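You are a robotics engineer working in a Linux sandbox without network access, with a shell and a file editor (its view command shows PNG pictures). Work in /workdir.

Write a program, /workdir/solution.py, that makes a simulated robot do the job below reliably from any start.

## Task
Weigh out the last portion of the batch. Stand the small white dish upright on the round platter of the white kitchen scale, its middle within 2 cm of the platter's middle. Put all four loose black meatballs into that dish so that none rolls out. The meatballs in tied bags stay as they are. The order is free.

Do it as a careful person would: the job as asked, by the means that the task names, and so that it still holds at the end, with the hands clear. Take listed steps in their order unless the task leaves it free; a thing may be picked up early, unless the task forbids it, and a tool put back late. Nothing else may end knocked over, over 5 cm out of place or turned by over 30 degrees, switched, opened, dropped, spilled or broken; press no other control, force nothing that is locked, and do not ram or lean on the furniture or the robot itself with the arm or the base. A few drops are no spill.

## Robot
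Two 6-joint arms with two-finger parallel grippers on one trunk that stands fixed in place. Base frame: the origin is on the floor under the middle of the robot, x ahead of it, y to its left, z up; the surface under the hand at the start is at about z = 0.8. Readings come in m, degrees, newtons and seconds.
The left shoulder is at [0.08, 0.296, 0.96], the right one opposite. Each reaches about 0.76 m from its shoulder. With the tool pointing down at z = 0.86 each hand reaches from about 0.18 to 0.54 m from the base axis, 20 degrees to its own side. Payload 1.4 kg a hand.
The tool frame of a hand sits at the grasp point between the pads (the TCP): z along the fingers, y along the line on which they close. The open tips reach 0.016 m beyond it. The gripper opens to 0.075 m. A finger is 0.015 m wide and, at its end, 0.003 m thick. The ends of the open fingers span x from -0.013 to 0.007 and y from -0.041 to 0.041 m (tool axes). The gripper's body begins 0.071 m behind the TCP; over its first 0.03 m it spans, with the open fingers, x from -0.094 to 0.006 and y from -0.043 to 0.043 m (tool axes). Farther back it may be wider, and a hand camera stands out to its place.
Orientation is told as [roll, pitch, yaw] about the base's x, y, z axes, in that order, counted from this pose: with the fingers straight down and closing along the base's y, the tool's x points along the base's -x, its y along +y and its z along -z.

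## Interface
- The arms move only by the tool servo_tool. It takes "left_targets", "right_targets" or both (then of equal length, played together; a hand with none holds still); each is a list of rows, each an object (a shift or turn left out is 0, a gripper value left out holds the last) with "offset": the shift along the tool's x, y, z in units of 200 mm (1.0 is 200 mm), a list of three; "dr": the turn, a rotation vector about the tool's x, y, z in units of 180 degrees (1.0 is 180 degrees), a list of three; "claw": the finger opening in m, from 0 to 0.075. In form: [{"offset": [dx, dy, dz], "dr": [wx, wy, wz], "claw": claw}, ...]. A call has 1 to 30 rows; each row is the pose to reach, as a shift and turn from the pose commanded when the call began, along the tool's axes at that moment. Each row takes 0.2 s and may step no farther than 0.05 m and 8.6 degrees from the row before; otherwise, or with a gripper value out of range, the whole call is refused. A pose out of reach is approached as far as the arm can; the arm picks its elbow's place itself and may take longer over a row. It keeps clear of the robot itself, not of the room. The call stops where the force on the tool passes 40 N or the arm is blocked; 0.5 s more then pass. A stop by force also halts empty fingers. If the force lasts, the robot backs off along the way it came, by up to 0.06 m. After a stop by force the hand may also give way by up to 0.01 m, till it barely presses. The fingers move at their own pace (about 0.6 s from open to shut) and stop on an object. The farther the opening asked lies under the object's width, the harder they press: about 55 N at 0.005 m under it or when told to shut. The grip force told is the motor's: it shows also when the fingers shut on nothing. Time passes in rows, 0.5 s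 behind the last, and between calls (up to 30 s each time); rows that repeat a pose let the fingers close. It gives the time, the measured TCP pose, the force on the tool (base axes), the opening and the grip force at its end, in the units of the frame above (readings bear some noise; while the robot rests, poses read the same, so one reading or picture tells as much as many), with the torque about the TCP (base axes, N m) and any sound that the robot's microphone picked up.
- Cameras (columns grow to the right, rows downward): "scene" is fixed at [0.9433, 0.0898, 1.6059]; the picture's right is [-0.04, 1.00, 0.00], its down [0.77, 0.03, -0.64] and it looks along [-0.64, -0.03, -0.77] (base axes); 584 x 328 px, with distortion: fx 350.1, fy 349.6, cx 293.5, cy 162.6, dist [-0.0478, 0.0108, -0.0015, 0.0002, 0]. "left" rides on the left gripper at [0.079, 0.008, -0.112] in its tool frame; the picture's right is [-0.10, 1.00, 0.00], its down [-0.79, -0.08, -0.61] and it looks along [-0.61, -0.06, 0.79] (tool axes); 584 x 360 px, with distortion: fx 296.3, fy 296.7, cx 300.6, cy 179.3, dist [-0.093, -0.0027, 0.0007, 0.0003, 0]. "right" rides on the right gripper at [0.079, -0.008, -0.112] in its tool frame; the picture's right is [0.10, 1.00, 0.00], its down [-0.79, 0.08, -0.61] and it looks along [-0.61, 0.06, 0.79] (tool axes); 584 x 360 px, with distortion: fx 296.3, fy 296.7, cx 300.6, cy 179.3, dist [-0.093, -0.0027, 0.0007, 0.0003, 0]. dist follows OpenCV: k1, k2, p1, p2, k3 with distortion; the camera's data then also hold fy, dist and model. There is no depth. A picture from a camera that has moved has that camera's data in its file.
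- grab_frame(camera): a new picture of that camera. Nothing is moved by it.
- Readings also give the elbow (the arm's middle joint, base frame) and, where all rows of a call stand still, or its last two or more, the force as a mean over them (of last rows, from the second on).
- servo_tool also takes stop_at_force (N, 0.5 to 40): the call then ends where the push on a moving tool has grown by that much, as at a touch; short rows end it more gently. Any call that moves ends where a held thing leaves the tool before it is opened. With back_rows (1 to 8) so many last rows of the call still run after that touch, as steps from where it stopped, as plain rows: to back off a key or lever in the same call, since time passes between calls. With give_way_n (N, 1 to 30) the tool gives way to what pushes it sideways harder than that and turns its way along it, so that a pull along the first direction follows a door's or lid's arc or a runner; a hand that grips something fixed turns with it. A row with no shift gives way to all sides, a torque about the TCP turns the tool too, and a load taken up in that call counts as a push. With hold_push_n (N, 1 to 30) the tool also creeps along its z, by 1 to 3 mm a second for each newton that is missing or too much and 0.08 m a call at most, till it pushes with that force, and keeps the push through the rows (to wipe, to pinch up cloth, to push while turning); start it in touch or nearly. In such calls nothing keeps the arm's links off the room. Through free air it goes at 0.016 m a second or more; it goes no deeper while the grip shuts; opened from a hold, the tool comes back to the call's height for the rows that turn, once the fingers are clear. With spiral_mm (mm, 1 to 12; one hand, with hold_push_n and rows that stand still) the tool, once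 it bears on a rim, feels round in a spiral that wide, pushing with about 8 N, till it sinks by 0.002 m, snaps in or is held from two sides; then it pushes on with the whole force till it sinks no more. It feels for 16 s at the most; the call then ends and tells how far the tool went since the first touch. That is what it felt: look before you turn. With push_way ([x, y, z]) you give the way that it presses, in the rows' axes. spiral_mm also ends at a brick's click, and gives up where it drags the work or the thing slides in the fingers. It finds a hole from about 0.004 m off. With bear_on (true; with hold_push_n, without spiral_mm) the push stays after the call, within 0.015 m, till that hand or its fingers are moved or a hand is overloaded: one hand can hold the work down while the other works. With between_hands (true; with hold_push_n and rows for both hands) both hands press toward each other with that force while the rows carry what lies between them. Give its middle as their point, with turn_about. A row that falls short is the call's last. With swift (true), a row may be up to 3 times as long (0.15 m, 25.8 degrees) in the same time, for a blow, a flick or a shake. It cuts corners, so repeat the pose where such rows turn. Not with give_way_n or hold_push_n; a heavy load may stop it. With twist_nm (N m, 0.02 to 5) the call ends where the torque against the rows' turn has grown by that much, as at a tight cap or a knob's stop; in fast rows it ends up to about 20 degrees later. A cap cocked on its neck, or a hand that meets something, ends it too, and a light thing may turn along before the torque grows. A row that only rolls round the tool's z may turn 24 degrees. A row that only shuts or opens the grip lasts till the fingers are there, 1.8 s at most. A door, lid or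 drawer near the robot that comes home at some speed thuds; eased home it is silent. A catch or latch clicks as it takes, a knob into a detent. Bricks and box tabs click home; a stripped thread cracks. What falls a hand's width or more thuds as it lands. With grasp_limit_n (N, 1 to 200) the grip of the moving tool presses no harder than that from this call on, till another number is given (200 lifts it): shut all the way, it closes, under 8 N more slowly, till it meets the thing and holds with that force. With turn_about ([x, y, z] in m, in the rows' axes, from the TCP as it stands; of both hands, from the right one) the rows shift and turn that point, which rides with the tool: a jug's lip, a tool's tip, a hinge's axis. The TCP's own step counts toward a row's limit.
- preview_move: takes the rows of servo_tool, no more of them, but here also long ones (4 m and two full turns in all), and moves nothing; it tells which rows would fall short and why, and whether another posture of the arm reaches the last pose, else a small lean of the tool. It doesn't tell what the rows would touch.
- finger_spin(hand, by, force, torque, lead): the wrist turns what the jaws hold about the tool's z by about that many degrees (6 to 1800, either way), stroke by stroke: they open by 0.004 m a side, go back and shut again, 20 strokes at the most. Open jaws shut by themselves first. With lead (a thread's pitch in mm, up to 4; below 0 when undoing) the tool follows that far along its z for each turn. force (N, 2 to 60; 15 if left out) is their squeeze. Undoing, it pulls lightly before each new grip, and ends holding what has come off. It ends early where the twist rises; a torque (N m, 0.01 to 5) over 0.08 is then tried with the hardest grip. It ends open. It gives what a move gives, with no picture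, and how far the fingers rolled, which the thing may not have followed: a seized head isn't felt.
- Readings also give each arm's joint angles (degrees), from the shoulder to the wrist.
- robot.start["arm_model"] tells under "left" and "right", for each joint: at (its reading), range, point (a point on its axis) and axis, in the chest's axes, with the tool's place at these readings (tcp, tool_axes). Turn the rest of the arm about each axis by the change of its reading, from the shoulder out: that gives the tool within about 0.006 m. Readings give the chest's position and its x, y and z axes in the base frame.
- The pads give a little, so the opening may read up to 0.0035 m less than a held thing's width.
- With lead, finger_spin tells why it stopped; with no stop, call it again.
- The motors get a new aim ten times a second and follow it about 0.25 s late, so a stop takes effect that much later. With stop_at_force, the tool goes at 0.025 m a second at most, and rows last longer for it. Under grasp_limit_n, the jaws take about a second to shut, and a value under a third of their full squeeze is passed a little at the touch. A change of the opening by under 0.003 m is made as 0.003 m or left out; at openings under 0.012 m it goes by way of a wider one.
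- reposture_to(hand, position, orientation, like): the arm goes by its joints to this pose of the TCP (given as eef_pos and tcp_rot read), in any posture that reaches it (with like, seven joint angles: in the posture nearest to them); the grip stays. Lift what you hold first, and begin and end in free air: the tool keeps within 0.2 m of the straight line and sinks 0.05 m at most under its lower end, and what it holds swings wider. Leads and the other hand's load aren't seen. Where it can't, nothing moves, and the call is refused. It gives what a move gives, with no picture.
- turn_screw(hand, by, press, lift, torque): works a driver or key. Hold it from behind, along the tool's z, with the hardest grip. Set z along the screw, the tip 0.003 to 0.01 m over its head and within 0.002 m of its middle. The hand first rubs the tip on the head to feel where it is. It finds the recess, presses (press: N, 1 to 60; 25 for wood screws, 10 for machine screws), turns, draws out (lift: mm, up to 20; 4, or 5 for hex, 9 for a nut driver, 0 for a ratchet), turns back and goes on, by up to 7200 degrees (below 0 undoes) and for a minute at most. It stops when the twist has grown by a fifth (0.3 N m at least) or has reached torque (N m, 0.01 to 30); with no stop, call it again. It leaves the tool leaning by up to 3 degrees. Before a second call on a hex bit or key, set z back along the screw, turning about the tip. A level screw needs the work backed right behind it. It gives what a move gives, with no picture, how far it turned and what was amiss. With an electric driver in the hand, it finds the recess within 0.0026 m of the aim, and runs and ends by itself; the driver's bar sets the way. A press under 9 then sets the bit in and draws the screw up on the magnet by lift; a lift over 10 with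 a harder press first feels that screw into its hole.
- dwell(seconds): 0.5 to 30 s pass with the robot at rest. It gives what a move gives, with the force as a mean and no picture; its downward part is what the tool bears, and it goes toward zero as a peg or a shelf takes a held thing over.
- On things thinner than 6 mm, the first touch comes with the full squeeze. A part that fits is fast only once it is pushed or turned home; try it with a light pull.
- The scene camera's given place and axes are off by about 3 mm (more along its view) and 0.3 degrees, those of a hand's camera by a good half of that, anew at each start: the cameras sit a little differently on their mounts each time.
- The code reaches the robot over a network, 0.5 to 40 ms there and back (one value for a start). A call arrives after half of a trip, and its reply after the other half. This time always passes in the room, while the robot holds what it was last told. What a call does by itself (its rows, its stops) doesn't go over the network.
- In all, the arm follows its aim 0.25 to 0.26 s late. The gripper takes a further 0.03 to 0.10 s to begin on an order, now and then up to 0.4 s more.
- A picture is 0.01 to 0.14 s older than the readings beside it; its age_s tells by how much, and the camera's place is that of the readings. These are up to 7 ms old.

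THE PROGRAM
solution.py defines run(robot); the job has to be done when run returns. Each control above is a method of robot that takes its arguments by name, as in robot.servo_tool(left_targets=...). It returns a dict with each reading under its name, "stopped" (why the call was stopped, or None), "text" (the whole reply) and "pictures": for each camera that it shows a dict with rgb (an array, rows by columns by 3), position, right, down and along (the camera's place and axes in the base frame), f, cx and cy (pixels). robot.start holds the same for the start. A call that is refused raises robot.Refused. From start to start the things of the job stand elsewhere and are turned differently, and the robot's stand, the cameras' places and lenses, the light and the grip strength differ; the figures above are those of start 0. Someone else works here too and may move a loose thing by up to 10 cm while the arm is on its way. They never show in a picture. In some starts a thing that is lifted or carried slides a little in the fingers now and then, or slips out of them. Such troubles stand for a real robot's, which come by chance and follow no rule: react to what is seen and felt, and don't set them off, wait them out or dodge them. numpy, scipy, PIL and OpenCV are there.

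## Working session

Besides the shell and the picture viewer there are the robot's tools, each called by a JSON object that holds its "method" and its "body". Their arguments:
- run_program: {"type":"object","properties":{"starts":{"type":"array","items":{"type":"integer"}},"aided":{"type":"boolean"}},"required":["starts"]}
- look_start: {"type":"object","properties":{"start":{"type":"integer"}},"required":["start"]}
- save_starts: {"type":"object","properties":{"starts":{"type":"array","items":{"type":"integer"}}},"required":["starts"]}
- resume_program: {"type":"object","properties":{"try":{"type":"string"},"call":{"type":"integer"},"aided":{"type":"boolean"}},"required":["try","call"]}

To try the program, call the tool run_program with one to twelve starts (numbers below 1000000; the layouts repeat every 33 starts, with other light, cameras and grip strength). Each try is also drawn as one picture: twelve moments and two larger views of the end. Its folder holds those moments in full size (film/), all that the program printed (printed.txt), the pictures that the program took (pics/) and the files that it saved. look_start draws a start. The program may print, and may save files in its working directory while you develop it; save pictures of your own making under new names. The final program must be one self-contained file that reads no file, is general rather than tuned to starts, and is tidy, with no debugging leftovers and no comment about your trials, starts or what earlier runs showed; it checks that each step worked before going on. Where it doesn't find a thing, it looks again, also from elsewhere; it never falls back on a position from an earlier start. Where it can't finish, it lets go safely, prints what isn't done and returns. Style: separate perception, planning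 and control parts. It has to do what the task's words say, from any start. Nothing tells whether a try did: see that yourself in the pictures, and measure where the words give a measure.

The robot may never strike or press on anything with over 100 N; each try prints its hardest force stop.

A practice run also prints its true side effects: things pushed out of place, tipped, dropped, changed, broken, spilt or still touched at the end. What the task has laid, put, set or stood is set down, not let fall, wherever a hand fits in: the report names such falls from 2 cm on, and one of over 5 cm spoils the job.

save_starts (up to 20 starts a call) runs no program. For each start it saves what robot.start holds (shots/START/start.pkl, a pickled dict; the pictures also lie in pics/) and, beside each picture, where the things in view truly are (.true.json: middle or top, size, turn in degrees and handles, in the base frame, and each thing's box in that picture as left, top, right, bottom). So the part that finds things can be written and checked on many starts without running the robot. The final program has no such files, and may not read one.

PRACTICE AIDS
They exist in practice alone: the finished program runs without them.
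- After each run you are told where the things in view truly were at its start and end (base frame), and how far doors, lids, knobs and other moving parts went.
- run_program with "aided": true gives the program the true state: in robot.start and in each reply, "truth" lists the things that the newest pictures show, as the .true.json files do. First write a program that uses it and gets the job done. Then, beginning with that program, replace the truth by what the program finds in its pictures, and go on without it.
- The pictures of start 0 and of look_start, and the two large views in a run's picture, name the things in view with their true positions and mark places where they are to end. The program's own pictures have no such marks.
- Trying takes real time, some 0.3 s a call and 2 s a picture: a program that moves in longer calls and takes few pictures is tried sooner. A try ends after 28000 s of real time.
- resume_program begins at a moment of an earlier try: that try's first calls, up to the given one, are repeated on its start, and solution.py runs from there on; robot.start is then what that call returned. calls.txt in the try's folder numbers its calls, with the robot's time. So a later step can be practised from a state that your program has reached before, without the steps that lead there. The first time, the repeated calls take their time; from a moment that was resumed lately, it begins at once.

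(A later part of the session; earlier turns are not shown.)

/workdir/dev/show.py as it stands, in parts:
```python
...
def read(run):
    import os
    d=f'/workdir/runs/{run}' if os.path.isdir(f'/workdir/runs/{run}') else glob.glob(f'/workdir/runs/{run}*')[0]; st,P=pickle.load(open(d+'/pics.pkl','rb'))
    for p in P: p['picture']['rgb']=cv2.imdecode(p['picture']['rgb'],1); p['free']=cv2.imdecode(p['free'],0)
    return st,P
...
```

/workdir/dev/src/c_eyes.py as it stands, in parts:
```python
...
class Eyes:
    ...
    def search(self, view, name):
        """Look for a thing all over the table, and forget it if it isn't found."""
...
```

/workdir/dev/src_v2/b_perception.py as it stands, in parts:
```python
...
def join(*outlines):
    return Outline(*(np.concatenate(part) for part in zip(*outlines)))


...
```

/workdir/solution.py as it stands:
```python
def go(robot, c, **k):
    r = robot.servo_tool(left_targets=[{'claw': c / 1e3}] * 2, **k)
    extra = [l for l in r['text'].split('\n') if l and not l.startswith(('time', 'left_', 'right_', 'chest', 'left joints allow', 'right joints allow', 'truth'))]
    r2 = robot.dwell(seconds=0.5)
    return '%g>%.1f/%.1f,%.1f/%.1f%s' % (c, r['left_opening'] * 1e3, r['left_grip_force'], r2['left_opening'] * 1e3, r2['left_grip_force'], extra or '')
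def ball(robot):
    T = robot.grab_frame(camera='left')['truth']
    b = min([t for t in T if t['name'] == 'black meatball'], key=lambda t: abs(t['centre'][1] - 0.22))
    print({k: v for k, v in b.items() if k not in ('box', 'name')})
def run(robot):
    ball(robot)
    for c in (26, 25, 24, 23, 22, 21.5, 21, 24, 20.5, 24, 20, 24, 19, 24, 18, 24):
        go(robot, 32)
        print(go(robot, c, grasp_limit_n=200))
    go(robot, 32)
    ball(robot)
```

{"method": "resume_program", "body": {"try": "033_start5", "call": 59, "aided": true}}

```text
start 5: the program ran to its end; ended at 166 s after 68 calls; force stops 0; side effects: meatball broken; picture: runs/035_start5/film.png
truly, at the start (base frame, m): dip dish middle [0.467, 0.264, 0.815], turned -18.0 degrees; scale platter middle [0.515, -0.03, 0.834], turned -90.0 degrees; black meatball middle [0.596, 0.22, 0.814], turned -14.0 degrees; black meatball middle [0.625, 0.165, 0.814], turned -173.0 degrees; black meatball middle [0.589, 0.279, 0.814], turned 145.0 degrees; black meatball middle [0.638, 0.276, 0.815], turned -56.0 degrees; light key middle [0.399, -0.086, 0.828], slid to -0.0 (shut 0.0, open 0.001); tare key middle [0.399, -0.064, 0.828], slid to -0.0 (shut 0.0, open 0.001); power key middle [0.399, -0.042, 0.828], slid to -0.0 (shut 0.0, open 0.001); zip bag of flour middle [0.593, -0.48, 0.828], turned -76.0 degrees; zip bag of flour middle [0.601, -0.486, 0.82], turned -83.0 degrees; zip bag of flour middle [0.609, -0.492, 0.812], turned -93.0 degrees; kitchen scale middle [0.48, -0.03, 0.816], turned -90.0 degrees; zip bag of flour middle [0.617, -0.496, 0.804], turned -86.0 degrees; tied meatball bag middle [0.712, -0.217, 0.839], turned -90.0 degrees; pack of plastic bags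 middle [0.719, -0.363, 0.811], turned -92.0 degrees
truly, at the end (base frame, m): dip dish middle [0.515, -0.034, 0.853], turned -127.0 degrees; scale platter middle [0.515, -0.03, 0.834], turned -90.0 degrees; black meatball middle [0.597, 0.22, 0.814], turned -11.0 degrees; black meatball middle [0.529, -0.045, 0.86], turned -138.0 degrees; black meatball middle [0.588, 0.279, 0.814], turned 145.0 degrees; black meatball middle [0.637, 0.276, 0.814], turned -56.0 degrees; steel tray middle [0.709, 0.23, 0.824], turned -93.0 degrees; kitchen scale middle [0.48, -0.03, 0.816], turned -90.0 degrees; power key middle [0.399, -0.042, 0.828], slid to -0.0 (shut 0.0, open 0.001); tare key middle [0.399, -0.064, 0.828], slid to -0.0 (shut 0.0, open 0.001); open plastic bag middle [0.753, -0.08, 0.833]; vermicelli pack middle [0.944, 0.248, 0.828], turned -87.0 degrees; soy sauce bottle middle [0.924, 0.108, 0.881], turned -65.0 degrees; light key middle [0.399, -0.086, 0.828], slid to -0.0 (shut 0.0, open 0.001); vermicelli pack middle [0.939, 0.345, 0.83], turned -91.0 degrees; zip bag of flour middle [0.593, -0.48, 0.828], turned -76.0 degrees
truly, parts that move: light key slides from 0 (shut) to 1 (open) mm: -0 at the start, -0 to -0 on the way, -0 at the end; tare key slides from 0 (shut) to 1 (open) mm: -0 at the start, -0 to -0 on the way, -0 at the end; power key slides from 0 (shut) to 1 (open) mm: -0 at the start, -0 to -0 on the way, -0 at the end
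{'centre': [0.596, 0.22, 0.814], 'size': [0.029, 0.026, 0.026], 'yaw': -14.0, 'tilt': 0, 'foot_top_z': [0.801, 0.828]}
26>25.6/0.3,25.6/0.4
25>24.8/0.6,24.8/0.4
24>24.1/1.2,24.0/0.8['stopped in row 2 (left hand): the held thing left the tool; the commanded pose is now the measured one']
23>22.3/3.0,22.3/3.4['stopped in row 2 (left hand): the held thing left the tool; the commanded pose is now the measured one']
22>21.7/4.2,21.7/4.4['stopped in row 2 (left hand): the held thing left the tool; the commanded pose is now the measured one']
21.5>21.0/6.0,21.0/5.6['stopped in row 2 (left hand): the held thing left the tool; the commanded pose is now the measured one']
21>21.2/0.1,21.2/0.0['stopped in row 2 (left hand): the held thing left the tool; the commanded pose is now the measured one']
24>24.2/0.0,24.2/0.0
20.5>20.2/0.0,20.2/0.1
24>24.2/0.0,24.2/0.1
20>20.2/0.0,20.2/0.0
24>24.2/0.2,24.2/0.0
19>19.3/0.3,19.3/0.2
24>24.2/0.0,24.2/0.0
18>16.6/3.2,16.6/3.4
24>23.5/0.1,23.5/0.1
{'centre': [0.597, 0.22, 0.814], 'size': [0.029, 0.026, 0.026], 'yaw': -11.0, 'tilt': 0, 'foot_top_z': [0.801, 0.828]}
```

```bash
cd /workdir && cat > dev/g1.py <<'E'
import numpy as np
np.set_printoptions(precision=1, suppress=True, linewidth=250)
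def go(robot, c, n=1, **k):
    r = robot.servo_tool(left_targets=[{'claw': c / 1e3}] * n, **k)
    return r['left_opening'] * 1e3, r['left_grip_force'], r['time']
def run(robot):
    for limit in (200, 2):
        for wide in (3.2, 6):
            out = []
            for c in np.linspace(28, 19, 25):
                a = go(robot, c + wide, grasp_limit_n=limit); b = go(robot, c, grasp_limit_n=limit)
                out.append((a[0] - c - wide, b[0] - c, b[1], b[2] - a[2]))
            out = np.array(out); print(limit, wide); print(out.T[:3], out[:, 3].mean())
        go(robot, 34); print('1 mm steps', np.array([go(robot, c)[0] for c in range(33, 16, -1)]))
        go(robot, 34); print('2 mm steps', np.array([go(robot, c)[0] for c in range(32, 14, -2)]))
        go(robot, 34); print('3 mm steps', np.array([go(robot, c)[0] for c in range(31, 14, -3)]))
E
cp dev/g1.py solution.py
```

```text
(no output)
```

{"method": "run_program", "body": {"starts": [0,5], "aided": true}}

```text
start 0: the program ran to its end; ended at 266 s after 270 calls; force stops 0; side effects: none; picture: runs/036_start0/film.png
truly, at the start (base frame, m): dip dish middle [0.359, 0.149, 0.815], turned -91.0 degrees; scale platter middle [0.515, -0.08, 0.834], turned -90.0 degrees; black meatball middle [0.596, 0.17, 0.814], turned -14.0 degrees; black meatball middle [0.625, 0.115, 0.814], turned -173.0 degrees; black meatball middle [0.589, 0.229, 0.814], turned 145.0 degrees; black meatball middle [0.638, 0.226, 0.815], turned -56.0 degrees; light key middle [0.399, -0.136, 0.828], slid to -0.0 (shut 0.0, open 0.001); tare key middle [0.399, -0.114, 0.828], slid to -0.0 (shut 0.0, open 0.001); power key middle [0.399, -0.092, 0.828], slid to -0.0 (shut 0.0, open 0.001);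 kitchen scale middle [0.48, -0.08, 0.816], turned -90.0 degrees; zip bag of flour middle [0.593, -0.53, 0.828], turned -76.0 degrees; zip bag of flour middle [0.601, -0.536, 0.82], turned -83.0 degrees; tied meatball bag middle [0.712, -0.267, 0.839], turned -90.0 degrees; zip bag of flour middle [0.609, -0.542, 0.812], turned -93.0 degrees; zip bag of flour middle [0.617, -0.546, 0.804], turned -86.0 degrees; pack of plastic bags middle [0.719, -0.413, 0.811], turned -92.0 degrees
truly, at the end (base frame, m): dip dish middle [0.359, 0.149, 0.815], turned -91.0 degrees; scale platter middle [0.515, -0.08, 0.834], turned -90.0 degrees; black meatball middle [0.596, 0.17, 0.814], turned -14.0 degrees; black meatball middle [0.625, 0.115, 0.814], turned -173.0 degrees; black meatball middle [0.589, 0.229, 0.814], turned 145.0 degrees; black meatball middle [0.638, 0.226, 0.815], turned -56.0 degrees; light key middle [0.399, -0.136, 0.828], slid to -0.0 (shut 0.0, open 0.001); tare key middle [0.399, -0.114, 0.828], slid to -0.0 (shut 0.0, open 0.001); power key middle [0.399, -0.092, 0.828], slid to -0.0 (shut 0.0, open 0.001); kitchen scale middle [0.48, -0.08, 0.816], turned -90.0 degrees; zip bag of flour middle [0.593, -0.53, 0.828], turned -76.0 degrees; zip bag of flour middle [0.601, -0.536, 0.82], turned -83.0 degrees; tied meatball bag middle [0.712, -0.267, 0.839], turned -90.0 degrees; zip bag of flour middle [0.609, -0.542, 0.812], turned -93.0 degrees; zip bag of flour middle [0.617, -0.546, 0.804], turned -86.0 degrees; pack of plastic bags middle [0.719, -0.413, 0.811], turned -92.0 degrees
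truly, parts that move: light key slides from 0 (shut) to 1 (open) mm: -0 at the start, -0 to -0 on the way, -0 at the end; tare key slides from 0 (shut) to 1 (open) mm: -0 at the start, -0 to -0 on the way, -0 at the end; power key slides from 0 (shut) to 1 (open) mm: -0 at the start, -0 to -0 on the way, -0 at the end
200 3.2
[[-0.2  0.2 -0.4  0.   0.4 -0.2  0.2  0.5 -0.1  0.3 -0.4  0.   0.4 -0.2  0.2  0.5 -0.2  0.2 -0.3  0.   0.4 -0.2  0.1  0.5 -0.1]
 [ 0.1 -0.5 -0.2  0.2 -0.4 -0.   0.4 -0.4  0.  -0.5 -0.1  0.2 -0.4 -0.   0.3 -0.3  0.1 -0.5 -0.1  0.2 -0.4 -0.   0.4 -0.3  0.1]
 [ 0.1  0.   0.   0.1  0.   0.   0.   0.2  0.1  0.2  0.   0.   0.1  0.   0.1  0.   0.   0.2  0.1  0.1  0.   0.   0.1  0.1  0.1]] 1.0280000000000018
200 6
[[ 0.  -0.5 -0.2  0.2 -0.4 -0.   0.3 -0.4  0.  -0.5 -0.2  0.2 -0.4 -0.   0.4 -0.3  0.1 -0.5 -0.2  0.2 -0.4 -0.   0.4 -0.4  0. ]
 [ 0.1 -0.5 -0.2  0.2 -0.4 -0.   0.4 -0.4  0.  -0.5 -0.1  0.2 -0.4 -0.   0.3 -0.3  0.1 -0.5 -0.1  0.2 -0.4 -0.   0.4 -0.3  0.1]
 [ 0.   0.1  0.   0.   0.   0.   0.   0.1  0.   0.   0.   0.1  0.   0.1  0.2  0.   0.   0.1  0.   0.1  0.   0.1  0.   0.1  0. ]] 0.9039999999999995
1 mm steps [34.  31.  31.  31.  28.1 28.1 28.1 25.  25.  25.  22.1 22.1 22.1 19.1 19.1 19.1 16.1]
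2 mm steps [31.  31.  28.1 25.  25.  22.1 19.1 19.1 16.1]
3 mm steps [31.  28.1 25.  22.1 19.1 16.1]
2 3.2
[[-0.2  0.2  0.5  0.   0.4 -0.2  0.2 -0.5 -0.1  0.3 -0.4  0.   0.4 -0.2  0.2 -0.6 -0.2  0.2  0.5  0.   0.4 -0.1  0.2  0.6 -0. ]
 [-0.9  0.5 -0.2 -0.8 -0.4 -1.1 -0.8 -1.3 -0.9 -0.5 -0.1 -0.8 -0.4 -0.  -0.6 -0.3 -0.9  0.5 -2.1 -0.6 -0.2 -0.9  0.5 -0.2  0.2]
 [ 0.   0.   0.   0.   0.1  0.   0.   0.   0.1  0.   0.2  0.   0.1  0.1  0.1  0.   0.2  0.1  0.1  0.2  0.   0.   0.1  0.1  0.1]] 1.0960000000000047
2 6
[[ 0.2 -0.5 -0.2  0.2 -0.2  0.2 -0.4 -0.1  0.3 -0.3  0.1  0.4 -0.2  0.2 -0.5 -0.1  0.3 -0.2  0.2 -0.5 -0.1  0.3 -0.4  0.1 -0.6]
 [-0.9 -1.4 -1.   0.4 -1.2 -0.8 -0.4 -1.1 -0.7 -1.4 -1.1 -0.7 -1.2 -0.8 -1.4 -0.1  0.3 -1.2 -0.8 -1.6 -1.2 -0.8 -0.2 -1.  -1.5]
 [ 0.1  0.   0.   0.1  0.1  0.1  0.1  0.   0.   0.1  0.1  0.   0.1  0.1  0.   0.1  0.2  0.   0.   0.   0.1  0.1  0.1  0.   0. ]] 0.9199999999999988
1 mm steps [33.4 29.5 29.5 29.5 29.5 28.5 25.5 25.5 25.5 22.5 22.5 22.5 21.5 18.4 18.4 18.4 15.4]
2 mm steps [30.4 30.4 26.6 26.6 22.5 22.5 18.4 18.4 14.5]
3 mm steps [29.5 28.5 25.5 21.5 18.4 14.5]

start 5: the program ran to its end; ended at 259 s after 270 calls; force stops 0; side effects: none; picture: runs/036_start5/film.png
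truly, at the start (base frame, m): dip dish middle [0.467, 0.264, 0.815], turned -18.0 degrees; scale platter middle [0.515, -0.03, 0.834], turned -90.0 degrees; black meatball middle [0.596, 0.22, 0.814], turned -14.0 degrees; black meatball middle [0.625, 0.165, 0.814], turned -173.0 degrees; black meatball middle [0.589, 0.279, 0.814], turned 145.0 degrees; black meatball middle [0.638, 0.276, 0.815], turned -56.0 degrees; light key middle [0.399, -0.086, 0.828], slid to -0.0 (shut 0.0, open 0.001); tare key middle [0.399, -0.064, 0.828], slid to -0.0 (shut 0.0, open 0.001); power key middle [0.399, -0.042, 0.828], slid to -0.0 (shut 0.0, open 0.001); zip bag of flour middle [0.593, -0.48, 0.828], turned -76.0 degrees; zip bag of flour middle [0.601, -0.486, 0.82], turned -83.0 degrees; zip bag of flour middle [0.609, -0.492, 0.812], turned -93.0 degrees; kitchen scale middle [0.48, -0.03, 0.816], turned -90.0 degrees; zip bag of flour middle [0.617, -0.496, 0.804], turned -86.0 degrees; tied meatball bag middle [0.712, -0.217, 0.839], turned -90.0 degrees; pack of plastic bags middle [0.719, -0.363, 0.811], turned -92.0 degrees
truly, at the end (base frame, m): dip dish middle [0.467, 0.264, 0.815], turned -18.0 degrees; scale platter middle [0.515, -0.03, 0.834], turned -90.0 degrees; black meatball middle [0.596, 0.22, 0.814], turned -14.0 degrees; black meatball middle [0.625, 0.165, 0.814], turned -173.0 degrees; black meatball middle [0.589, 0.279, 0.814], turned 145.0 degrees; black meatball middle [0.638, 0.276, 0.815], turned -56.0 degrees; light key middle [0.399, -0.086, 0.828], slid to -0.0 (shut 0.0, open 0.001); tare key middle [0.399, -0.064, 0.828], slid to -0.0 (shut 0.0, open 0.001); power key middle [0.399, -0.042, 0.828], slid to -0.0 (shut 0.0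, open 0.001); zip bag of flour middle [0.593, -0.48, 0.828], turned -76.0 degrees; zip bag of flour middle [0.601, -0.486, 0.82], turned -83.0 degrees; zip bag of flour middle [0.609, -0.492, 0.812], turned -93.0 degrees; kitchen scale middle [0.48, -0.03, 0.816], turned -90.0 degrees; zip bag of flour middle [0.617, -0.496, 0.804], turned -86.0 degrees; tied meatball bag middle [0.712, -0.217, 0.839], turned -90.0 degrees; pack of plastic bags middle [0.719, -0.363, 0.811], turned -92.0 degrees
truly, parts that move: light key slides from 0 (shut) to 1 (open) mm: -0 at the start, -0 to -0 on the way, -0 at the end; tare key slides from 0 (shut) to 1 (open) mm: -0 at the start, -0 to -0 on the way, -0 at the end; power key slides from 0 (shut) to 1 (open) mm: -0 at the start, -0 to -0 on the way, -0 at the end
200 3.2
[[ 0.2 -0.3  0.   0.4 -0.2  0.2  0.5  0.   0.4 -0.3  0.   0.4 -0.2  0.2  0.5 -0.2  0.2 -0.3  0.   0.4 -0.2  0.2  0.5  0.   0.4]
 [-0.5 -0.1  0.2 -0.4  0.   0.4 -0.4  0.  -0.5 -0.1  0.2 -0.4  0.   0.4 -0.2  0.2 -0.5 -0.1  0.2 -0.4  0.   0.4 -0.3  0.  -0.5]
 [ 0.   0.1  0.   0.1  0.   0.1  0.1  0.1  0.   0.1  0.   0.1  0.   0.   0.1  0.1  0.   0.1  0.   0.1  0.1  0.1  0.2  0.1  0.1]] 1.0919999999999996
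200 6
[[-0.5 -0.1  0.2 -0.4  0.   0.4 -0.4  0.  -0.5 -0.1  0.2 -0.4  0.   0.4 -0.1  0.2 -0.5 -0.1  0.2 -0.4  0.   0.4 -0.4  0.  -0.5]
 [-0.5 -0.1  0.2 -0.4  0.   0.4 -0.4  0.  -0.5 -0.1  0.2 -0.4  0.   0.4 -0.2  0.2 -0.5 -0.1  0.2 -0.4  0.   0.4 -0.3  0.  -0.5]
 [ 0.   0.   0.1  0.1  0.1  0.   0.   0.1  0.   0.1  0.1  0.1  0.1  0.   0.   0.1  0.   0.1  0.1  0.1  0.   0.1  0.1  0.1  0. ]] 0.8640000000000014
1 mm steps [33.5 33.5 30.5 30.5 30.5 27.5 27.5 27.5 24.5 24.5 24.5 21.5 21.5 21.5 18.5 18.5 18.5]
2 mm steps [33.5 30.5 27.5 27.5 24.5 21.5 21.5 18.5 15.5]
3 mm steps [30.5 27.5 24.5 21.5 18.5 15.5]
2 3.2
[[ 0.2 -0.3  0.   0.4  0.8  0.2  0.5  0.   0.4 -0.3  0.   0.4  0.8  0.2 -0.6 -0.2  0.2  0.6  0.   0.4 -0.2  0.2 -0.4  0.   0.4]
 [-0.5 -1.1  0.2  0.6  0.   0.4 -0.4 -0.9 -0.5 -1.1 -0.8  0.6  0.  -0.5 -1.2 -0.9  0.6  1.  -0.8 -0.4  0.  -0.7 -1.2 -0.9 -0.5]
 [ 0.1  0.1  0.   0.1  0.2  0.1  0.1  0.   0.1  0.1  0.   0.1  0.   0.   0.1  0.1  0.   0.   0.   0.   0.1  0.   0.   0.   0.1]] 1.0920000000000039
2 6
[[-0.5 -0.   0.4 -0.3  0.1 -0.5 -0.1  0.2 -0.3  0.1  0.5  0.   0.4 -0.2  0.1 -0.6 -0.2  0.2 -0.4  0.   0.4 -0.2  0.1 -0.4  0. ]
 [-0.4 -0.   0.3 -0.3 -0.9 -0.5 -0.1  0.3 -0.3 -0.8  0.8  0.   0.4 -1.3  0.1 -1.5 -1.1 -0.7 -1.3 -1.  -0.6 -1.1 -0.8 -1.5 -1.1]
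 [ 0.1  0.1  0.   0.1  0.1  0.1  0.   0.1  0.   0.   0.1  0.   0.1  0.1  0.1  0.1  0.   0.1  0.1  0.1  0.   0.1  0.1  0.1  0.2]] 0.855999999999998
1 mm steps [32.9 32.9 29.9 29.9 28.9 27.8 26.9 23.9 23.8 23.8 23.8 19.7 19.7 19.7 19.7 16.7 16.7]
2 mm steps [29.8 28.1 28.1 24.1 24.1 19.9 19.9 15.8 15.8]
3 mm steps [29.9 25.9 22.9 23.  17.  17. ]
```

```bash
cd /workdir && cat > dev/g1.py <<'E'
import numpy as np
def go(robot, *cs, **k):
    r = robot.servo_tool(left_targets=[{'claw': c / 1e3} for c in cs], **k)
    return r, '%.1f/%.1f%s' % (r['left_opening'] * 1e3, r['left_grip_force'], '!' + r['stopped'][15:17] if r['stopped'] else '')
def run(robot):
    print(robot.start['left_eef_pos'])
    go(robot, 36, grasp_limit_n=200)
    for variant in ('two', 'two', 'single', 'single', 'three', 'three', 'direct', 'direct'):
        out = []; go(robot, 36)
        for c in range(29, 15, -3 if variant == 'direct' else -1):
            if variant == 'two': r, s = go(robot, c + 3, c)
            if variant == 'three': r, s = go(robot, c + 3, c, c)
            if variant == 'direct': r, s = go(robot, c)
            if variant == 'single': a = go(robot, c + 3)[1]; r, s = go(robot, c); s = ('(!)' if '!' in a else '') + s
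            out.append('%d>%s' % (c, s))
            if r['left_grip_force'] > (2.5 if variant != 'direct' else 1): break
        print(variant, ' '.join(out), r['left_eef_pos'])
    go(robot, 40)
E
cp dev/g1.py solution.py
```

```text
(no output)
```

{"method": "resume_program", "body": {"try": "033_start5", "call": 59}}

```text
start 5: the program ran to its end; ended at 214 s after 112 calls; force stops 0; side effects: meatball broken; picture: runs/037_start5/film.png
truly, at the start (base frame, m): dip dish middle [0.467, 0.264, 0.815], turned -18.0 degrees; scale platter middle [0.515, -0.03, 0.834], turned -90.0 degrees; black meatball middle [0.596, 0.22, 0.814], turned -14.0 degrees; black meatball middle [0.625, 0.165, 0.814], turned -173.0 degrees; black meatball middle [0.589, 0.279, 0.814], turned 145.0 degrees; black meatball middle [0.638, 0.276, 0.815], turned -56.0 degrees; light key middle [0.399, -0.086, 0.828], slid to -0.0 (shut 0.0, open 0.001); tare key middle [0.399, -0.064, 0.828], slid to -0.0 (shut 0.0, open 0.001); power key middle [0.399, -0.042, 0.828], slid to -0.0 (shut 0.0, open 0.001); zip bag of flour middle [0.593, -0.48, 0.828], turned -76.0 degrees; zip bag of flour middle [0.601, -0.486, 0.82], turned -83.0 degrees; zip bag of flour middle [0.609, -0.492, 0.812], turned -93.0 degrees; kitchen scale middle [0.48, -0.03, 0.816], turned -90.0 degrees; zip bag of flour middle [0.617, -0.496, 0.804], turned -86.0 degrees; tied meatball bag middle [0.712, -0.217, 0.839], turned -90.0 degrees; pack of plastic bags middle [0.719, -0.363, 0.811], turned -92.0 degrees
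truly, at the end (base frame, m): dip dish middle [0.515, -0.034, 0.853], turned -127.0 degrees; scale platter middle [0.515, -0.03, 0.834], turned -90.0 degrees; black meatball middle [0.596, 0.22, 0.814], turned -13.0 degrees; black meatball middle [0.529, -0.045, 0.86], turned -138.0 degrees; black meatball middle [0.588, 0.279, 0.814], turned 145.0 degrees; black meatball middle [0.637, 0.276, 0.814], turned -56.0 degrees; steel tray middle [0.709, 0.23, 0.824], turned -93.0 degrees; kitchen scale middle [0.48, -0.03, 0.816], turned -90.0 degrees; power key middle [0.399, -0.042, 0.828], slid to -0.0 (shut 0.0, open 0.001); open plastic bag middle [0.753, -0.08, 0.833]; tare key middle [0.399, -0.064, 0.828], slid to -0.0 (shut 0.0, open 0.001); vermicelli pack middle [0.944, 0.248, 0.828], turned -87.0 degrees; soy sauce bottle middle [0.924, 0.108, 0.881], turned -65.0 degrees; light key middle [0.399, -0.086, 0.828], slid to -0.0 (shut 0.0, open 0.001); vermicelli pack middle [0.939, 0.345, 0.83], turned -91.0 degrees; zip bag of flour middle [0.593, -0.48, 0.828], turned -76.0 degrees
truly, parts that move: light key slides from 0 (shut) to 1 (open) mm: -0 at the start, -0 to -0 on the way, -0 at the end; tare key slides from 0 (shut) to 1 (open) mm: -0 at the start, -0 to -0 on the way, -0 at the end; power key slides from 0 (shut) to 1 (open) mm: -0 at the start, -0 to -0 on the way, -0 at the end
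[0.5896, 0.2234, 0.8206]
two 29>28.6/0.1 28>27.5/0.0 27>26.5/0.1 26>26.5/0.1 25>26.5/0.1 24>23.8/2.0!2  23>23.2/2.5!2  22>21.6/4.3!2  [0.5922, 0.2225, 0.8218]
two 29>28.8/0.1 28>27.8/0.1 27>26.6/0.0 26>25.7/0.6 25>24.8/0.3 24>24.1/1.4 23>23.4/1.4 22>21.4/5.0 [0.5922, 0.2227, 0.8218]
single 29>29.4/0.0 28>29.4/0.0 27>26.4/0.0 26>26.4/0.0 25>26.4/0.1 24>23.8/1.4!1  23>23.2/1.9!1  22>22.3/0.4!1  21>22.3/0.1 20>19.4/0.1 19>17.6/2.7 [0.5923, 0.2229, 0.8219]
single 29>28.6/0.1 28>27.6/0.0 27>26.6/0.1 26>25.6/0.1 25>24.6/0.1 24>23.6/0.1 23>22.6/0.0 22>21.6/0.0 21>20.6/0.1 20>19.7/0.5 19>19.0/0.7!1  18>18.2/1.7 17>15.6/9.0 [0.5923, 0.2229, 0.8219]
three 29>28.6/0.0 28>27.6/0.1 27>27.4/0.0 26>27.4/0.1 25>24.4/0.1 24>23.9/0.1 23>22.9/0.1 22>21.8/0.1 21>20.9/0.2 20>20.0/0.5 19>19.1/0.7 18>17.9/0.1 17>16.9/0.2 16>16.1/1.1 [0.5924, 0.2231, 0.822]
three 29>29.2/0.0 28>28.1/0.0 27>26.9/0.2 26>26.4/0.1 25>26.4/0.0 24>23.4/0.1 23>23.4/0.0 22>23.4/0.0 21>20.4/0.2 20>20.4/0.0 19>20.4/0.1 18>17.4/0.1 17>17.3/0.0 16>17.3/0.1 [0.5924, 0.2231, 0.822]
direct 29>29.3/0.0 26>26.3/0.1 23>23.3/0.1 20>20.3/0.0 17>17.3/0.1 [0.5925, 0.2231, 0.822]
direct 29>29.3/0.0 26>26.3/0.0 23>23.3/0.0 20>20.3/0.0 17>17.3/0.1 [0.5925, 0.2231, 0.822]
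```

```bash
cd /workdir && cat > dev/g1.py <<'E'
import numpy as np
def go(robot, *cs, **k):
    r = robot.servo_tool(left_targets=[{'claw': c / 1e3} for c in cs], **k)
    return r, '%.1f/%.1f%s' % (r['left_opening'] * 1e3, r['left_grip_force'], '!' + r['stopped'][15:17] if r['stopped'] else '')
def run(robot):
    go(robot, 36, grasp_limit_n=200)
    for k in range(24):
        out = []; go(robot, 36 + 0.37 * k % 3)
        for c in np.arange(27, 15, -1.0):
            if k % 2: r, s = go(robot, c + 5, c)
            else: go(robot, c + 5); r, s = go(robot, c)
            out.append(s)
            if r['left_grip_force'] > 0.9: break
        print(' '.join(out), '|', ' '.join('%.1f' % robot.dwell(seconds=0.5)['left_grip_force'] for i in range(3)))
    go(robot, 40)
E
cp dev/g1.py solution.py
```

```text
(no output)
```

{"method": "resume_program", "body": {"try": "033_start5", "call": 59}}

```text
start 5: the program ran to its end; ended at 574 s after 475 calls; force stops 0; side effects: meatball broken; picture: runs/038_start5/film.png
truly, at the start (base frame, m): dip dish middle [0.467, 0.264, 0.815], turned -18.0 degrees; scale platter middle [0.515, -0.03, 0.834], turned -90.0 degrees; black meatball middle [0.596, 0.22, 0.814], turned -14.0 degrees; black meatball middle [0.625, 0.165, 0.814], turned -173.0 degrees; black meatball middle [0.589, 0.279, 0.814], turned 145.0 degrees; black meatball middle [0.638, 0.276, 0.815], turned -56.0 degrees; light key middle [0.399, -0.086, 0.828], slid to -0.0 (shut 0.0, open 0.001); tare key middle [0.399, -0.064, 0.828], slid to -0.0 (shut 0.0, open 0.001); power key middle [0.399, -0.042, 0.828], slid to -0.0 (shut 0.0, open 0.001); zip bag of flour middle [0.593, -0.48, 0.828], turned -76.0 degrees; zip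 bag of flour middle [0.601, -0.486, 0.82], turned -83.0 degrees; zip bag of flour middle [0.609, -0.492, 0.812], turned -93.0 degrees; kitchen scale middle [0.48, -0.03, 0.816], turned -90.0 degrees; zip bag of flour middle [0.617, -0.496, 0.804], turned -86.0 degrees; tied meatball bag middle [0.712, -0.217, 0.839], turned -90.0 degrees; pack of plastic bags middle [0.719, -0.363, 0.811], turned -92.0 degrees
truly, at the end (base frame, m): dip dish middle [0.515, -0.034, 0.853], turned -127.0 degrees; scale platter middle [0.515, -0.03, 0.834], turned -90.0 degrees; black meatball middle [0.598, 0.221, 0.814], turned -10.0 degrees; black meatball middle [0.529, -0.045, 0.86], turned -138.0 degrees; black meatball middle [0.588, 0.279, 0.814], turned 145.0 degrees; black meatball middle [0.637, 0.276, 0.814], turned -56.0 degrees; steel tray middle [0.709, 0.23, 0.824], turned -93.0 degrees; kitchen scale middle [0.48, -0.03, 0.816], turned -90.0 degrees; power key middle [0.399, -0.042, 0.828], slid to -0.0 (shut 0.0, open 0.001); tare key middle [0.399, -0.064, 0.828], slid to -0.0 (shut 0.0, open 0.001); open plastic bag middle [0.753, -0.08, 0.833]; vermicelli pack middle [0.944, 0.248, 0.828], turned -87.0 degrees; soy sauce bottle middle [0.924, 0.108, 0.881], turned -65.0 degrees; light key middle [0.399, -0.086, 0.828], slid to -0.0 (shut 0.0, open 0.001); vermicelli pack middle [0.939, 0.345, 0.83], turned -91.0 degrees; zip bag of flour middle [0.593, -0.48, 0.828], turned -76.0 degrees
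truly, parts that move: light key slides from 0 (shut) to 1 (open) mm: -0 at the start, -0 to -0 on the way, -0 at the end; tare key slides from 0 (shut) to 1 (open) mm: -0 at the start, -0 to -0 on the way, -0 at the end; power key slides from 0 (shut) to 1 (open) mm: -0 at the start, -0 to -0 on the way, -0 at the end
.2/0.1 26.2/0.0 25.0/0.1 23.9/0.1 22.9/0.4 21.8/0.9 21.2/0.8 20.2/0.0 19.3/0.2 18.2/0.2 17.5/0.8 15.4/4.5!2  | 4.2 4.9 4.1
27.4/0.1 26.4/0.1 25.4/0.1 24.4/0.1 23.4/0.0 22.4/0.0 21.4/0.1 20.4/0.0 19.4/0.1 18.4/0.2 15.7/4.1 | 3.8 3.7 3.2
26.6/0.1 25.7/0.1 24.7/0.1 23.8/0.1 22.6/0.1 21.6/0.2 20.6/0.0 19.6/0.1 19.3/0.2 18.2/0.3 17.2/0.8 16.3/1.9 | 2.3 2.3 2.9
27.4/0.0 26.4/0.0 25.4/0.1 24.4/0.1 23.4/0.0 22.4/0.2 21.4/0.1 20.4/0.1 19.4/0.1 18.4/0.8 15.7/3.1 | 3.5 3.5 3.5
26.6/0.0 25.7/0.1 24.7/0.1 23.8/0.1 23.4/0.0 22.1/0.0 20.9/0.0 19.9/0.1 19.0/0.1 17.9/0.9 17.2/0.9 14.8/6.3 | 6.2 6.7 5.9
26.8/0.0 25.8/0.1 24.8/0.1 23.8/0.1 22.8/0.0 21.8/0.0 20.8/0.1 19.8/0.2 18.8/0.0 17.9/0.2 17.2/1.5 | 0.9 2.0 1.2
27.1/0.2 26.2/0.2 24.8/0.1 23.8/0.2 22.8/0.1 21.8/0.0 21.0/0.0 20.0/0.0 19.0/0.0 18.0/0.3 15.6/3.8 | 3.3 3.7 4.0
26.6/0.1 25.6/0.1 24.6/0.0 23.6/0.0 22.6/0.1 21.6/0.1 20.6/0.0 19.6/0.1 18.6/0.1 17.8/0.4 17.0/1.3!1  | 1.4 1.3 0.9
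27.0/0.0 25.7/0.1 24.7/0.1 23.8/0.0 22.7/0.1 21.7/0.0 20.6/0.0 19.7/0.0 18.7/0.2 17.8/1.5 | 0.6 0.6 1.1
26.8/0.2 25.8/0.1 24.8/0.1 23.8/0.1 22.8/0.1 21.8/0.1 20.8/0.0 19.8/0.0 18.8/0.1 17.9/0.4 17.2/0.9 15.4/4.1!1  | 4.5 4.4 4.1
27.4/0.0 26.3/0.0 25.0/0.1 24.0/0.1 22.7/0.2 21.7/0.0 20.6/0.1 19.6/0.2 18.6/0.0 17.8/0.5 17.0/1.1!2  | 1.7 1.2 1.2
27.0/0.0 26.0/0.1 25.0/0.2 24.0/0.0 23.0/0.1 22.0/0.1 21.0/0.1 20.0/0.1 19.0/0.0 18.1/0.5 17.2/0.1 16.1/0.1 | 0.1 0.1 0.1
27.1/0.0 26.0/0.1 25.0/0.0 23.9/0.0 22.9/0.1 21.8/0.1 20.9/0.1 19.9/0.1 18.8/0.2 17.8/0.1 16.8/0.0 15.8/0.0 | 0.1 0.1 0.0
26.8/0.1 25.8/0.0 24.8/0.0 23.8/0.1 22.8/0.0 21.8/0.0 20.8/0.0 19.8/0.2 18.8/0.1 17.8/0.0 16.8/0.0 15.8/0.0 | 0.0 0.0 0.0
26.8/0.1 25.8/0.1 24.8/0.1 23.8/0.0 22.8/0.2 21.8/0.1 20.8/0.1 19.8/0.0 18.7/0.1 17.8/0.0 16.7/0.1 15.7/0.0 | 0.0 0.0 0.1
26.6/0.1 25.7/0.1 24.7/0.1 23.8/0.1 22.7/0.0 21.7/0.0 20.6/0.1 19.7/0.1 18.7/0.0 17.8/0.0 16.7/0.1 15.7/0.0 | 0.0 0.0 0.1
26.6/0.1 25.7/0.0 24.7/0.1 23.8/0.0 22.9/0.0 21.8/0.1 20.9/0.2 19.9/0.1 18.6/0.1 17.6/0.0 16.6/0.1 15.6/0.1 | 0.1 0.1 0.1
26.6/0.1 25.6/0.1 24.6/0.1 23.6/0.2 22.6/0.1 21.6/0.1 20.6/0.2 19.6/0.0 18.6/0.1 17.6/0.0 16.6/0.1 15.6/0.0 | 0.1 0.1 0.0
26.6/0.1 25.6/0.0 24.6/0.0 24.2/0.0 23.3/0.1 22.6/0.1 21.4/0.1 20.2/0.1 19.0/0.1 17.9/0.2 16.9/0.0 15.8/0.1 | 0.1 0.1 0.1
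26.9/0.0 25.9/0.0 25.0/0.0 23.9/0.1 22.9/0.1 21.8/0.0 20.9/0.1 19.9/0.0 19.0/0.0 17.9/0.1 16.9/0.0 15.8/0.2 | 0.1 0.0 0.0
26.9/0.1 25.9/0.0 25.0/0.0 23.9/0.0 22.9/0.0 21.8/0.0 20.6/0.0 19.7/0.0 18.7/0.0 17.8/0.3 16.7/0.1 15.7/0.1 | 0.1 0.1 0.1
```

```bash
cd /workdir && head -5 runs/038_start5/printed.txt; ls runs/038_start5/film runs/035_start5/pics
```

```text
26.5/0.0 25.6/0.9 24.8/1.1 | 1.1 0.6 0.4
26.8/0.1 25.8/0.4 24.7/1.1 | 0.5 1.0 0.5
26.6/0.0 25.8/0.7 25.0/0.7 24.2/1.2!1  | 1.4 0.9 1.5
27.2/0.1 26.2/0.0 25.0/0.1 23.9/0.1 22.9/0.4 21.8/0.9 21.2/0.8 20.2/0.0 19.3/0.2 18.2/0.2 17.5/0.8 15.4/4.5!2  | 4.2 4.9 4.1
27.4/0.1 26.4/0.1 25.4/0.1 24.4/0.1 23.4/0.0 22.4/0.0 21.4/0.1 20.4/0.0 19.4/0.1 18.4/0.2 15.7/4.1 | 3.8 3.7 3.2
runs/035_start5/pics:
075_left.json
075_left.png
152_left.json
152_left.png

runs/038_start5/film:
00_90s.png
01_108s.png
02_129s.png
03_151s.png
04_187s.png
05_219s.png
06_271s.png
07_317s.png
08_373s.png
09_437s.png
10_511s.png
11_574s.png
```

View /workdir/runs/038_start5/film.png

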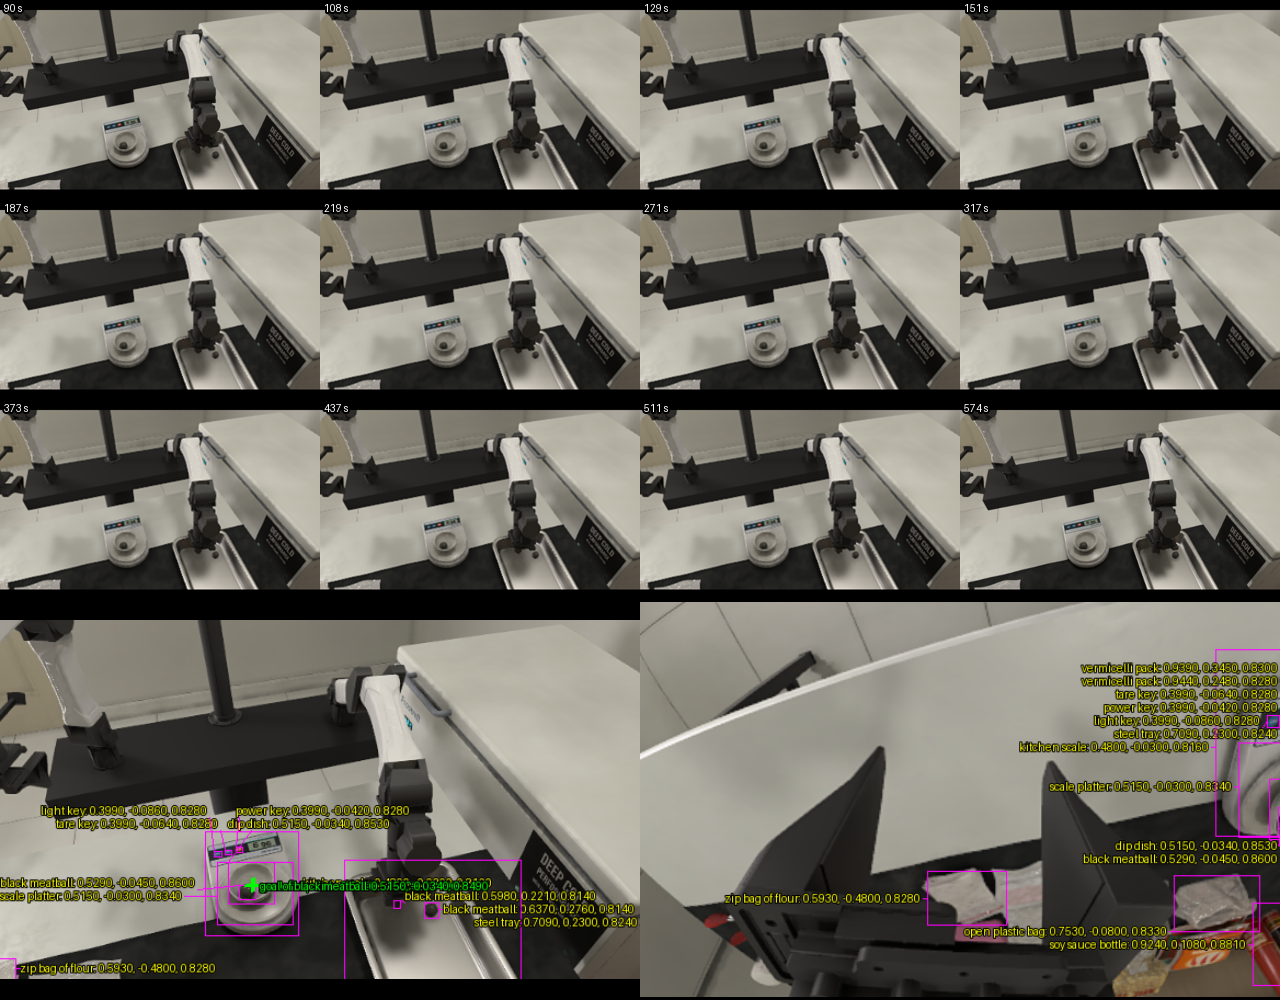

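```bash
cd /workdir && python3 -c "
import cv2,numpy as np
ims=[cv2.imread(f'runs/035_start5/pics/{n}_left.png')[120:330,170:430] for n in ('075','152')]
im=np.hstack(ims); im=(255*(im/255.)**0.6).astype(np.uint8)
cv2.imwrite('view/a.png',cv2.resize(im,None,fx=2.5,fy=2.5,interpolation=cv2.INTER_CUBIC))"
```

```text
(no output)
```

View /workdir/view/a.png

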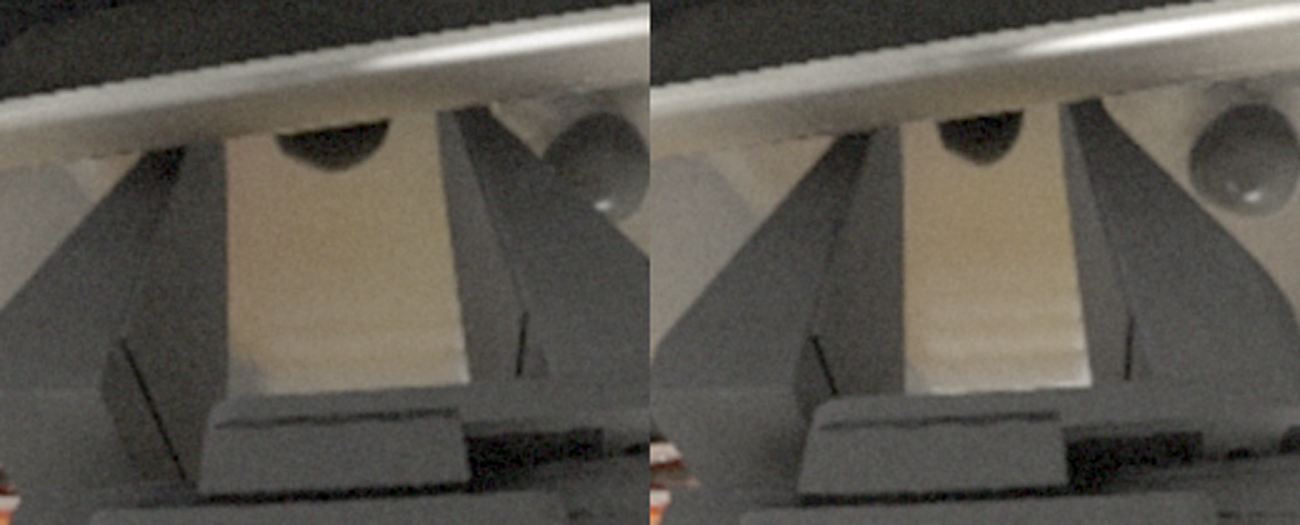

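```bash
cd /workdir/runs && for d in 006_* 007_* 008_* 009_* 010_* 031_* 032_*; do [ -f $d/dbg.txt ] && { echo -n "$d $(grep -o 'BALL_FORCE = .*' $d/solution.py | head -1): "; grep -h "claw 0.000" $d/dbg.txt | awk '{printf "%s/%s  ", $5*1000,$7}'; echo; }; done; grep -n -A3 "def set_fingers" 008_start0/solution.py 010_start0/solution.py; grep -n "set_fingers" 008_start0/solution.py
```

```text
006_start4 BALL_FORCE = 30, 5: 3.9/29.5  20.1/4.3  18.9/6.2  23.5/12.1  19.7/5.1  
008_start0 BALL_FORCE = 30, 5: 11.2/26.8  21.5/3.9  19.1/6.2  23.8/6.0  20.6/4.9  
008_start1 BALL_FORCE = 30, 5: 10.4/28.6  21.2/7.3  23.9/5.7  21.1/5.5  20.2/7.7  
008_start2 BALL_FORCE = 30, 5: 3.2/29.4  19.6/3.0  20/7.5  25.2/2.8  20.8/17.5  
008_start3 BALL_FORCE = 30, 5: 9.3/30.4  20.2/6.6  22.1/2.8  24.6/4.5  20.5/5.6  
008_start5 BALL_FORCE = 30, 5: 9.2/30.1  21.8/13.7  23.8/6.9  19.8/7.3  20.5/6.1  
008_start8 BALL_FORCE = 30, 5: 9/39.8  11.5/26.2  10.9/26.5  20.8/6.8  19.2/6.0  22/5.7  0/30.6  
009_start4 BALL_FORCE = 30, 5: 4.8/9.6  4.4/9.3  10.7/20.1  10.5/29.0  3.7/8.9  3.6/9.6  10/7.2  9.5/25.8  4.1/8.8  4.6/9.0  5.3/4.8  4.1/28.0  4.6/10.1  4.4/9.2  10/23.3  9.9/32.9  3.7/9.0  3.7/3.9  9.5/19.5  9.2/35.5  4.3/9.2  4.6/9.3  10.2/4.4  9.4/28.7  4.1/9.4  4.1/9.5  9.5/6.8  9/28.3  3.6/8.2  3.7/8.3  10.5/4.8  8.5/39.4  4.4/9.9  4.3/8.1  10/24.2  9.9/34.1  3.2/8.3  4.3/7.4  4.3/8.0  4.1/26.9  4.4/9.4  4.3/9.5  9.5/25.8  9.4/36.2  3.7/8.4  4.3/9.1  4.8/7.5  4.4/26.1  3.6/7.7  3.6/8.7  3.9/6.2  3.2/28.6  4.3/8.2  4.3/9.2  4.8/9.0  4.4/26.1  
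010_start0 BALL_FORCE = 30, 5: 3.4/28.3  19.6/7.7  19.3/5.6  23.6/5.7  19.3/7.3  
010_start12 BALL_FORCE = 30, 5: 3.1/30.6  19.6/2.6  23.6/5.1  19.6/5.4  19.7/6.6  
010_start25 BALL_FORCE = 30, 5: 3.5/32.5  4.4/33.0  22.2/6.4  20.2/7.4  22.4/2.9  20.9/7.1  
010_start3 BALL_FORCE = 30, 5: 4.5/32.0  20.3/4.3  21.8/4.1  24.2/6.5  21.6/3.3  
010_start7 BALL_FORCE = 30, 5: 3.4/28.4  22.1/5.6  23.6/6.3  22.9/3.1  20.6/6.7  
010_start8 BALL_FORCE = 30, 5: 4.3/30.5  20.1/5.3  20.1/5.6  23.2/5.7  19.2/7.2  
008_start0/solution.py:978:    def set_fingers(self, opening, force=None):
008_start0/solution.py-979-        self.send([{'claw': float(opening)}] * 2, **({'grasp_limit_n': force} if force else {}))
008_start0/solution.py-980-
008_start0/solution.py-981-
--
010_start0/solution.py:1003:    def set_fingers(self, opening, force=None):
010_start0/solution.py-1004-        self.send([{'claw': float(opening)}] * 2, **({'grasp_limit_n': force} if force else {}))
010_start0/solution.py-1005-
010_start0/solution.py-1006-
978:    def set_fingers(self, opening, force=None):
1058:                self.arm.set_fingers(FULLY_OPEN)
1097:        self.arm.set_fingers(grip.opening)
1105:        self.arm.set_fingers(0, self.DISH_FORCE)
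1136:        self.arm.set_fingers(grip.opening)
1147:        self.arm.set_fingers(grip.opening)
1152:            self.arm.set_fingers(grip.opening)
1157:        self.arm.set_fingers(0, self.BALL_FORCE)
1182:        self.arm.set_fingers(grip.opening)
1191:        self.arm.set_fingers(0.036)
```

```bash
cd /workdir/runs && python3 - <<'E'
import glob,re
for d in sorted(glob.glob('006_*')+glob.glob('008_*')+glob.glob('010_*')+glob.glob('033_*')):
    L=open(d+'/dbg.txt').read().split('\n'); out=[]
    for i,l in enumerate(L):
        m=re.search(r'claw 0.000 -> ([\d.]+) grip ([\d.]+)',l)
        if m and float(m[1])>0.014:
            t0=float(L[i-1].split()[0]); t1=float(l.split()[0]); ops=[]
            for l2 in L[i+1:]:
                if 'claw' in l2: break
                m2=re.search(r'open ([\d.]+) sag',l2)
                if m2: ops.append(float(m2[1])*1e3)
            out.append('%.1f/%4.1f (%.1fs) ->%s'%(float(m[1])*1e3,float(m[2]),t1-t0,' '.join('%.1f'%o for o in ops[:1]+ops[-1:])))
    print('%-12s'%d,' | '.join(out))
E
```

```text
006_start4   20.1/ 4.3 (2.3s) -> | 18.9/ 6.2 (2.5s) -> | 23.5/12.1 (1.9s) -> | 19.7/ 5.1 (2.4s) ->
008_start0   21.5/ 3.9 (2.1s) -> | 19.1/ 6.2 (3.1s) -> | 23.8/ 6.0 (2.3s) -> | 20.6/ 4.9 (2.3s) ->
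008_start1   21.2/ 7.3 (2.3s) -> | 23.9/ 5.7 (2.4s) -> | 21.1/ 5.5 (2.1s) -> | 20.2/ 7.7 (2.3s) ->
008_start2   19.6/ 3.0 (2.9s) -> | 20.0/ 7.5 (2.3s) -> | 25.2/ 2.8 (2.3s) -> | 20.8/17.5 (2.9s) ->
008_start3   20.2/ 6.6 (2.1s) -> | 22.1/ 2.8 (2.3s) -> | 24.6/ 4.5 (1.9s) -> | 20.5/ 5.6 (2.3s) ->
008_start5   21.8/13.7 (2.3s) -> | 23.8/ 6.9 (2.2s) -> | 19.8/ 7.3 (2.3s) -> | 20.5/ 6.1 (2.3s) ->
008_start8   20.8/ 6.8 (2.4s) -> | 19.2/ 6.0 (2.7s) -> | 22.0/ 5.7 (1.8s) ->
010_start0   19.6/ 7.7 (2.5s) ->19.3 19.3 | 19.3/ 5.6 (2.3s) ->19.3 19.3 | 23.6/ 5.7 (1.8s) ->23.6 23.6 | 19.3/ 7.3 (2.0s) ->19.2 19.2
010_start12  19.6/ 2.6 (2.6s) ->20.1 19.9 | 23.6/ 5.1 (1.7s) ->23.6 23.6 | 19.6/ 5.4 (2.3s) ->19.6 19.6 | 19.7/ 6.6 (2.4s) ->19.6 19.4
010_start25  22.2/ 6.4 (2.0s) ->22.2 22.2 | 20.2/ 7.4 (2.4s) ->20.2 20.0 | 22.4/ 2.9 (1.7s) ->22.4 18.7 | 20.9/ 7.1 (2.3s) ->20.9 20.9
010_start3   20.3/ 4.3 (2.8s) ->20.5 20.5 | 21.8/ 4.1 (2.1s) ->21.8 21.6 | 24.2/ 6.5 (1.7s) ->24.2 24.2 | 21.6/ 3.3 (2.4s) ->21.6 21.6
010_start7   22.1/ 5.6 (2.4s) ->22.1 22.1 | 23.6/ 6.3 (2.1s) ->23.6 23.6 | 22.9/ 3.1 (2.3s) ->22.9 22.9 | 20.6/ 6.7 (2.4s) ->20.7 20.6
010_start8   20.1/ 5.3 (2.3s) ->20.1 20.1 | 20.1/ 5.6 (2.1s) ->20.1 20.1 | 23.2/ 5.7 (1.7s) ->23.2 23.2 | 19.2/ 7.2 (2.1s) ->18.9 18.9
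033_start1   21.8/ 6.5 (2.1s) ->21.8 21.8 | 25.0/ 3.8 (2.0s) ->25.0 25.0 | 20.5/ 7.2 (2.4s) ->20.5 20.5 | 20.3/ 7.6 (2.1s) ->20.3 20.3
033_start10  21.3/ 6.5 (2.3s) ->21.3 21.3 | 21.3/ 5.6 (2.3s) ->21.3 21.3 | 25.5/ 3.1 (1.5s) ->25.5 25.5 | 20.4/ 6.2 (2.3s) ->20.4 20.4
033_start11  20.2/ 6.0 (2.3s) ->20.2 20.2 | 21.2/ 4.9 (2.4s) ->21.2 21.2 | 19.1/ 7.9 (3.0s) ->19.1 19.1 | 23.0/ 8.1 (1.5s) ->22.7 22.7
033_start13  23.5/ 6.9 (2.1s) ->23.5 23.5 | 20.5/ 6.5 (2.3s) ->20.4 20.4 | 21.1/ 7.3 (2.4s) ->21.1 21.1 | 20.4/ 6.5 (2.3s) ->20.4 20.4
033_start14  23.5/ 8.8 (1.8s) ->22.6 22.6 | 19.9/ 9.8 (2.5s) ->16.6 16.6 | 20.4/ 5.2 (2.3s) ->20.4 20.4 | 19.7/ 6.3 (2.3s) ->19.7 19.7
033_start2   21.6/ 3.8 (2.3s) ->21.6 21.6 | 24.0/ 7.1 (2.1s) ->24.0 24.0 | 22.0/ 3.2 (2.5s) ->22.0 22.0 | 21.6/ 6.6 (2.1s) ->21.6 21.6
033_start4   20.2/ 5.2 (2.3s) ->20.2 20.1 | 21.3/ 4.3 (2.3s) ->21.3 21.3 | 24.3/ 3.6 (2.1s) ->24.3 23.8 | 19.9/ 5.1 (2.3s) ->20.1 19.9
033_start5   24.2/ 5.4 (1.5s) ->24.2 24.2 | 18.7/16.3 (2.9s) ->17.2 17.2 | 20.5/ 6.0 (2.4s) ->20.5 20.5 | 22.1/ 4.8 (2.1s) ->22.2 22.2
033_start6   18.7/ 5.7 (3.0s) ->18.7 18.7 | 22.6/ 6.3 (1.7s) ->22.6 22.6 | 19.5/ 6.3 (2.4s) ->19.5 19.5 | 17.9/11.7 (2.9s) ->14.0 14.0 | 21.1/ 4.8 (2.1s) ->21.1 21.1
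033_start9   22.9/ 3.4 (2.1s) ->22.9 22.9 | 25.3/ 3.5 (2.3s) ->25.3 25.3 | 19.9/ 9.2 (2.5s) ->19.8 19.8 | 22.1/ 5.5 (2.1s) ->22.1 22.1
```

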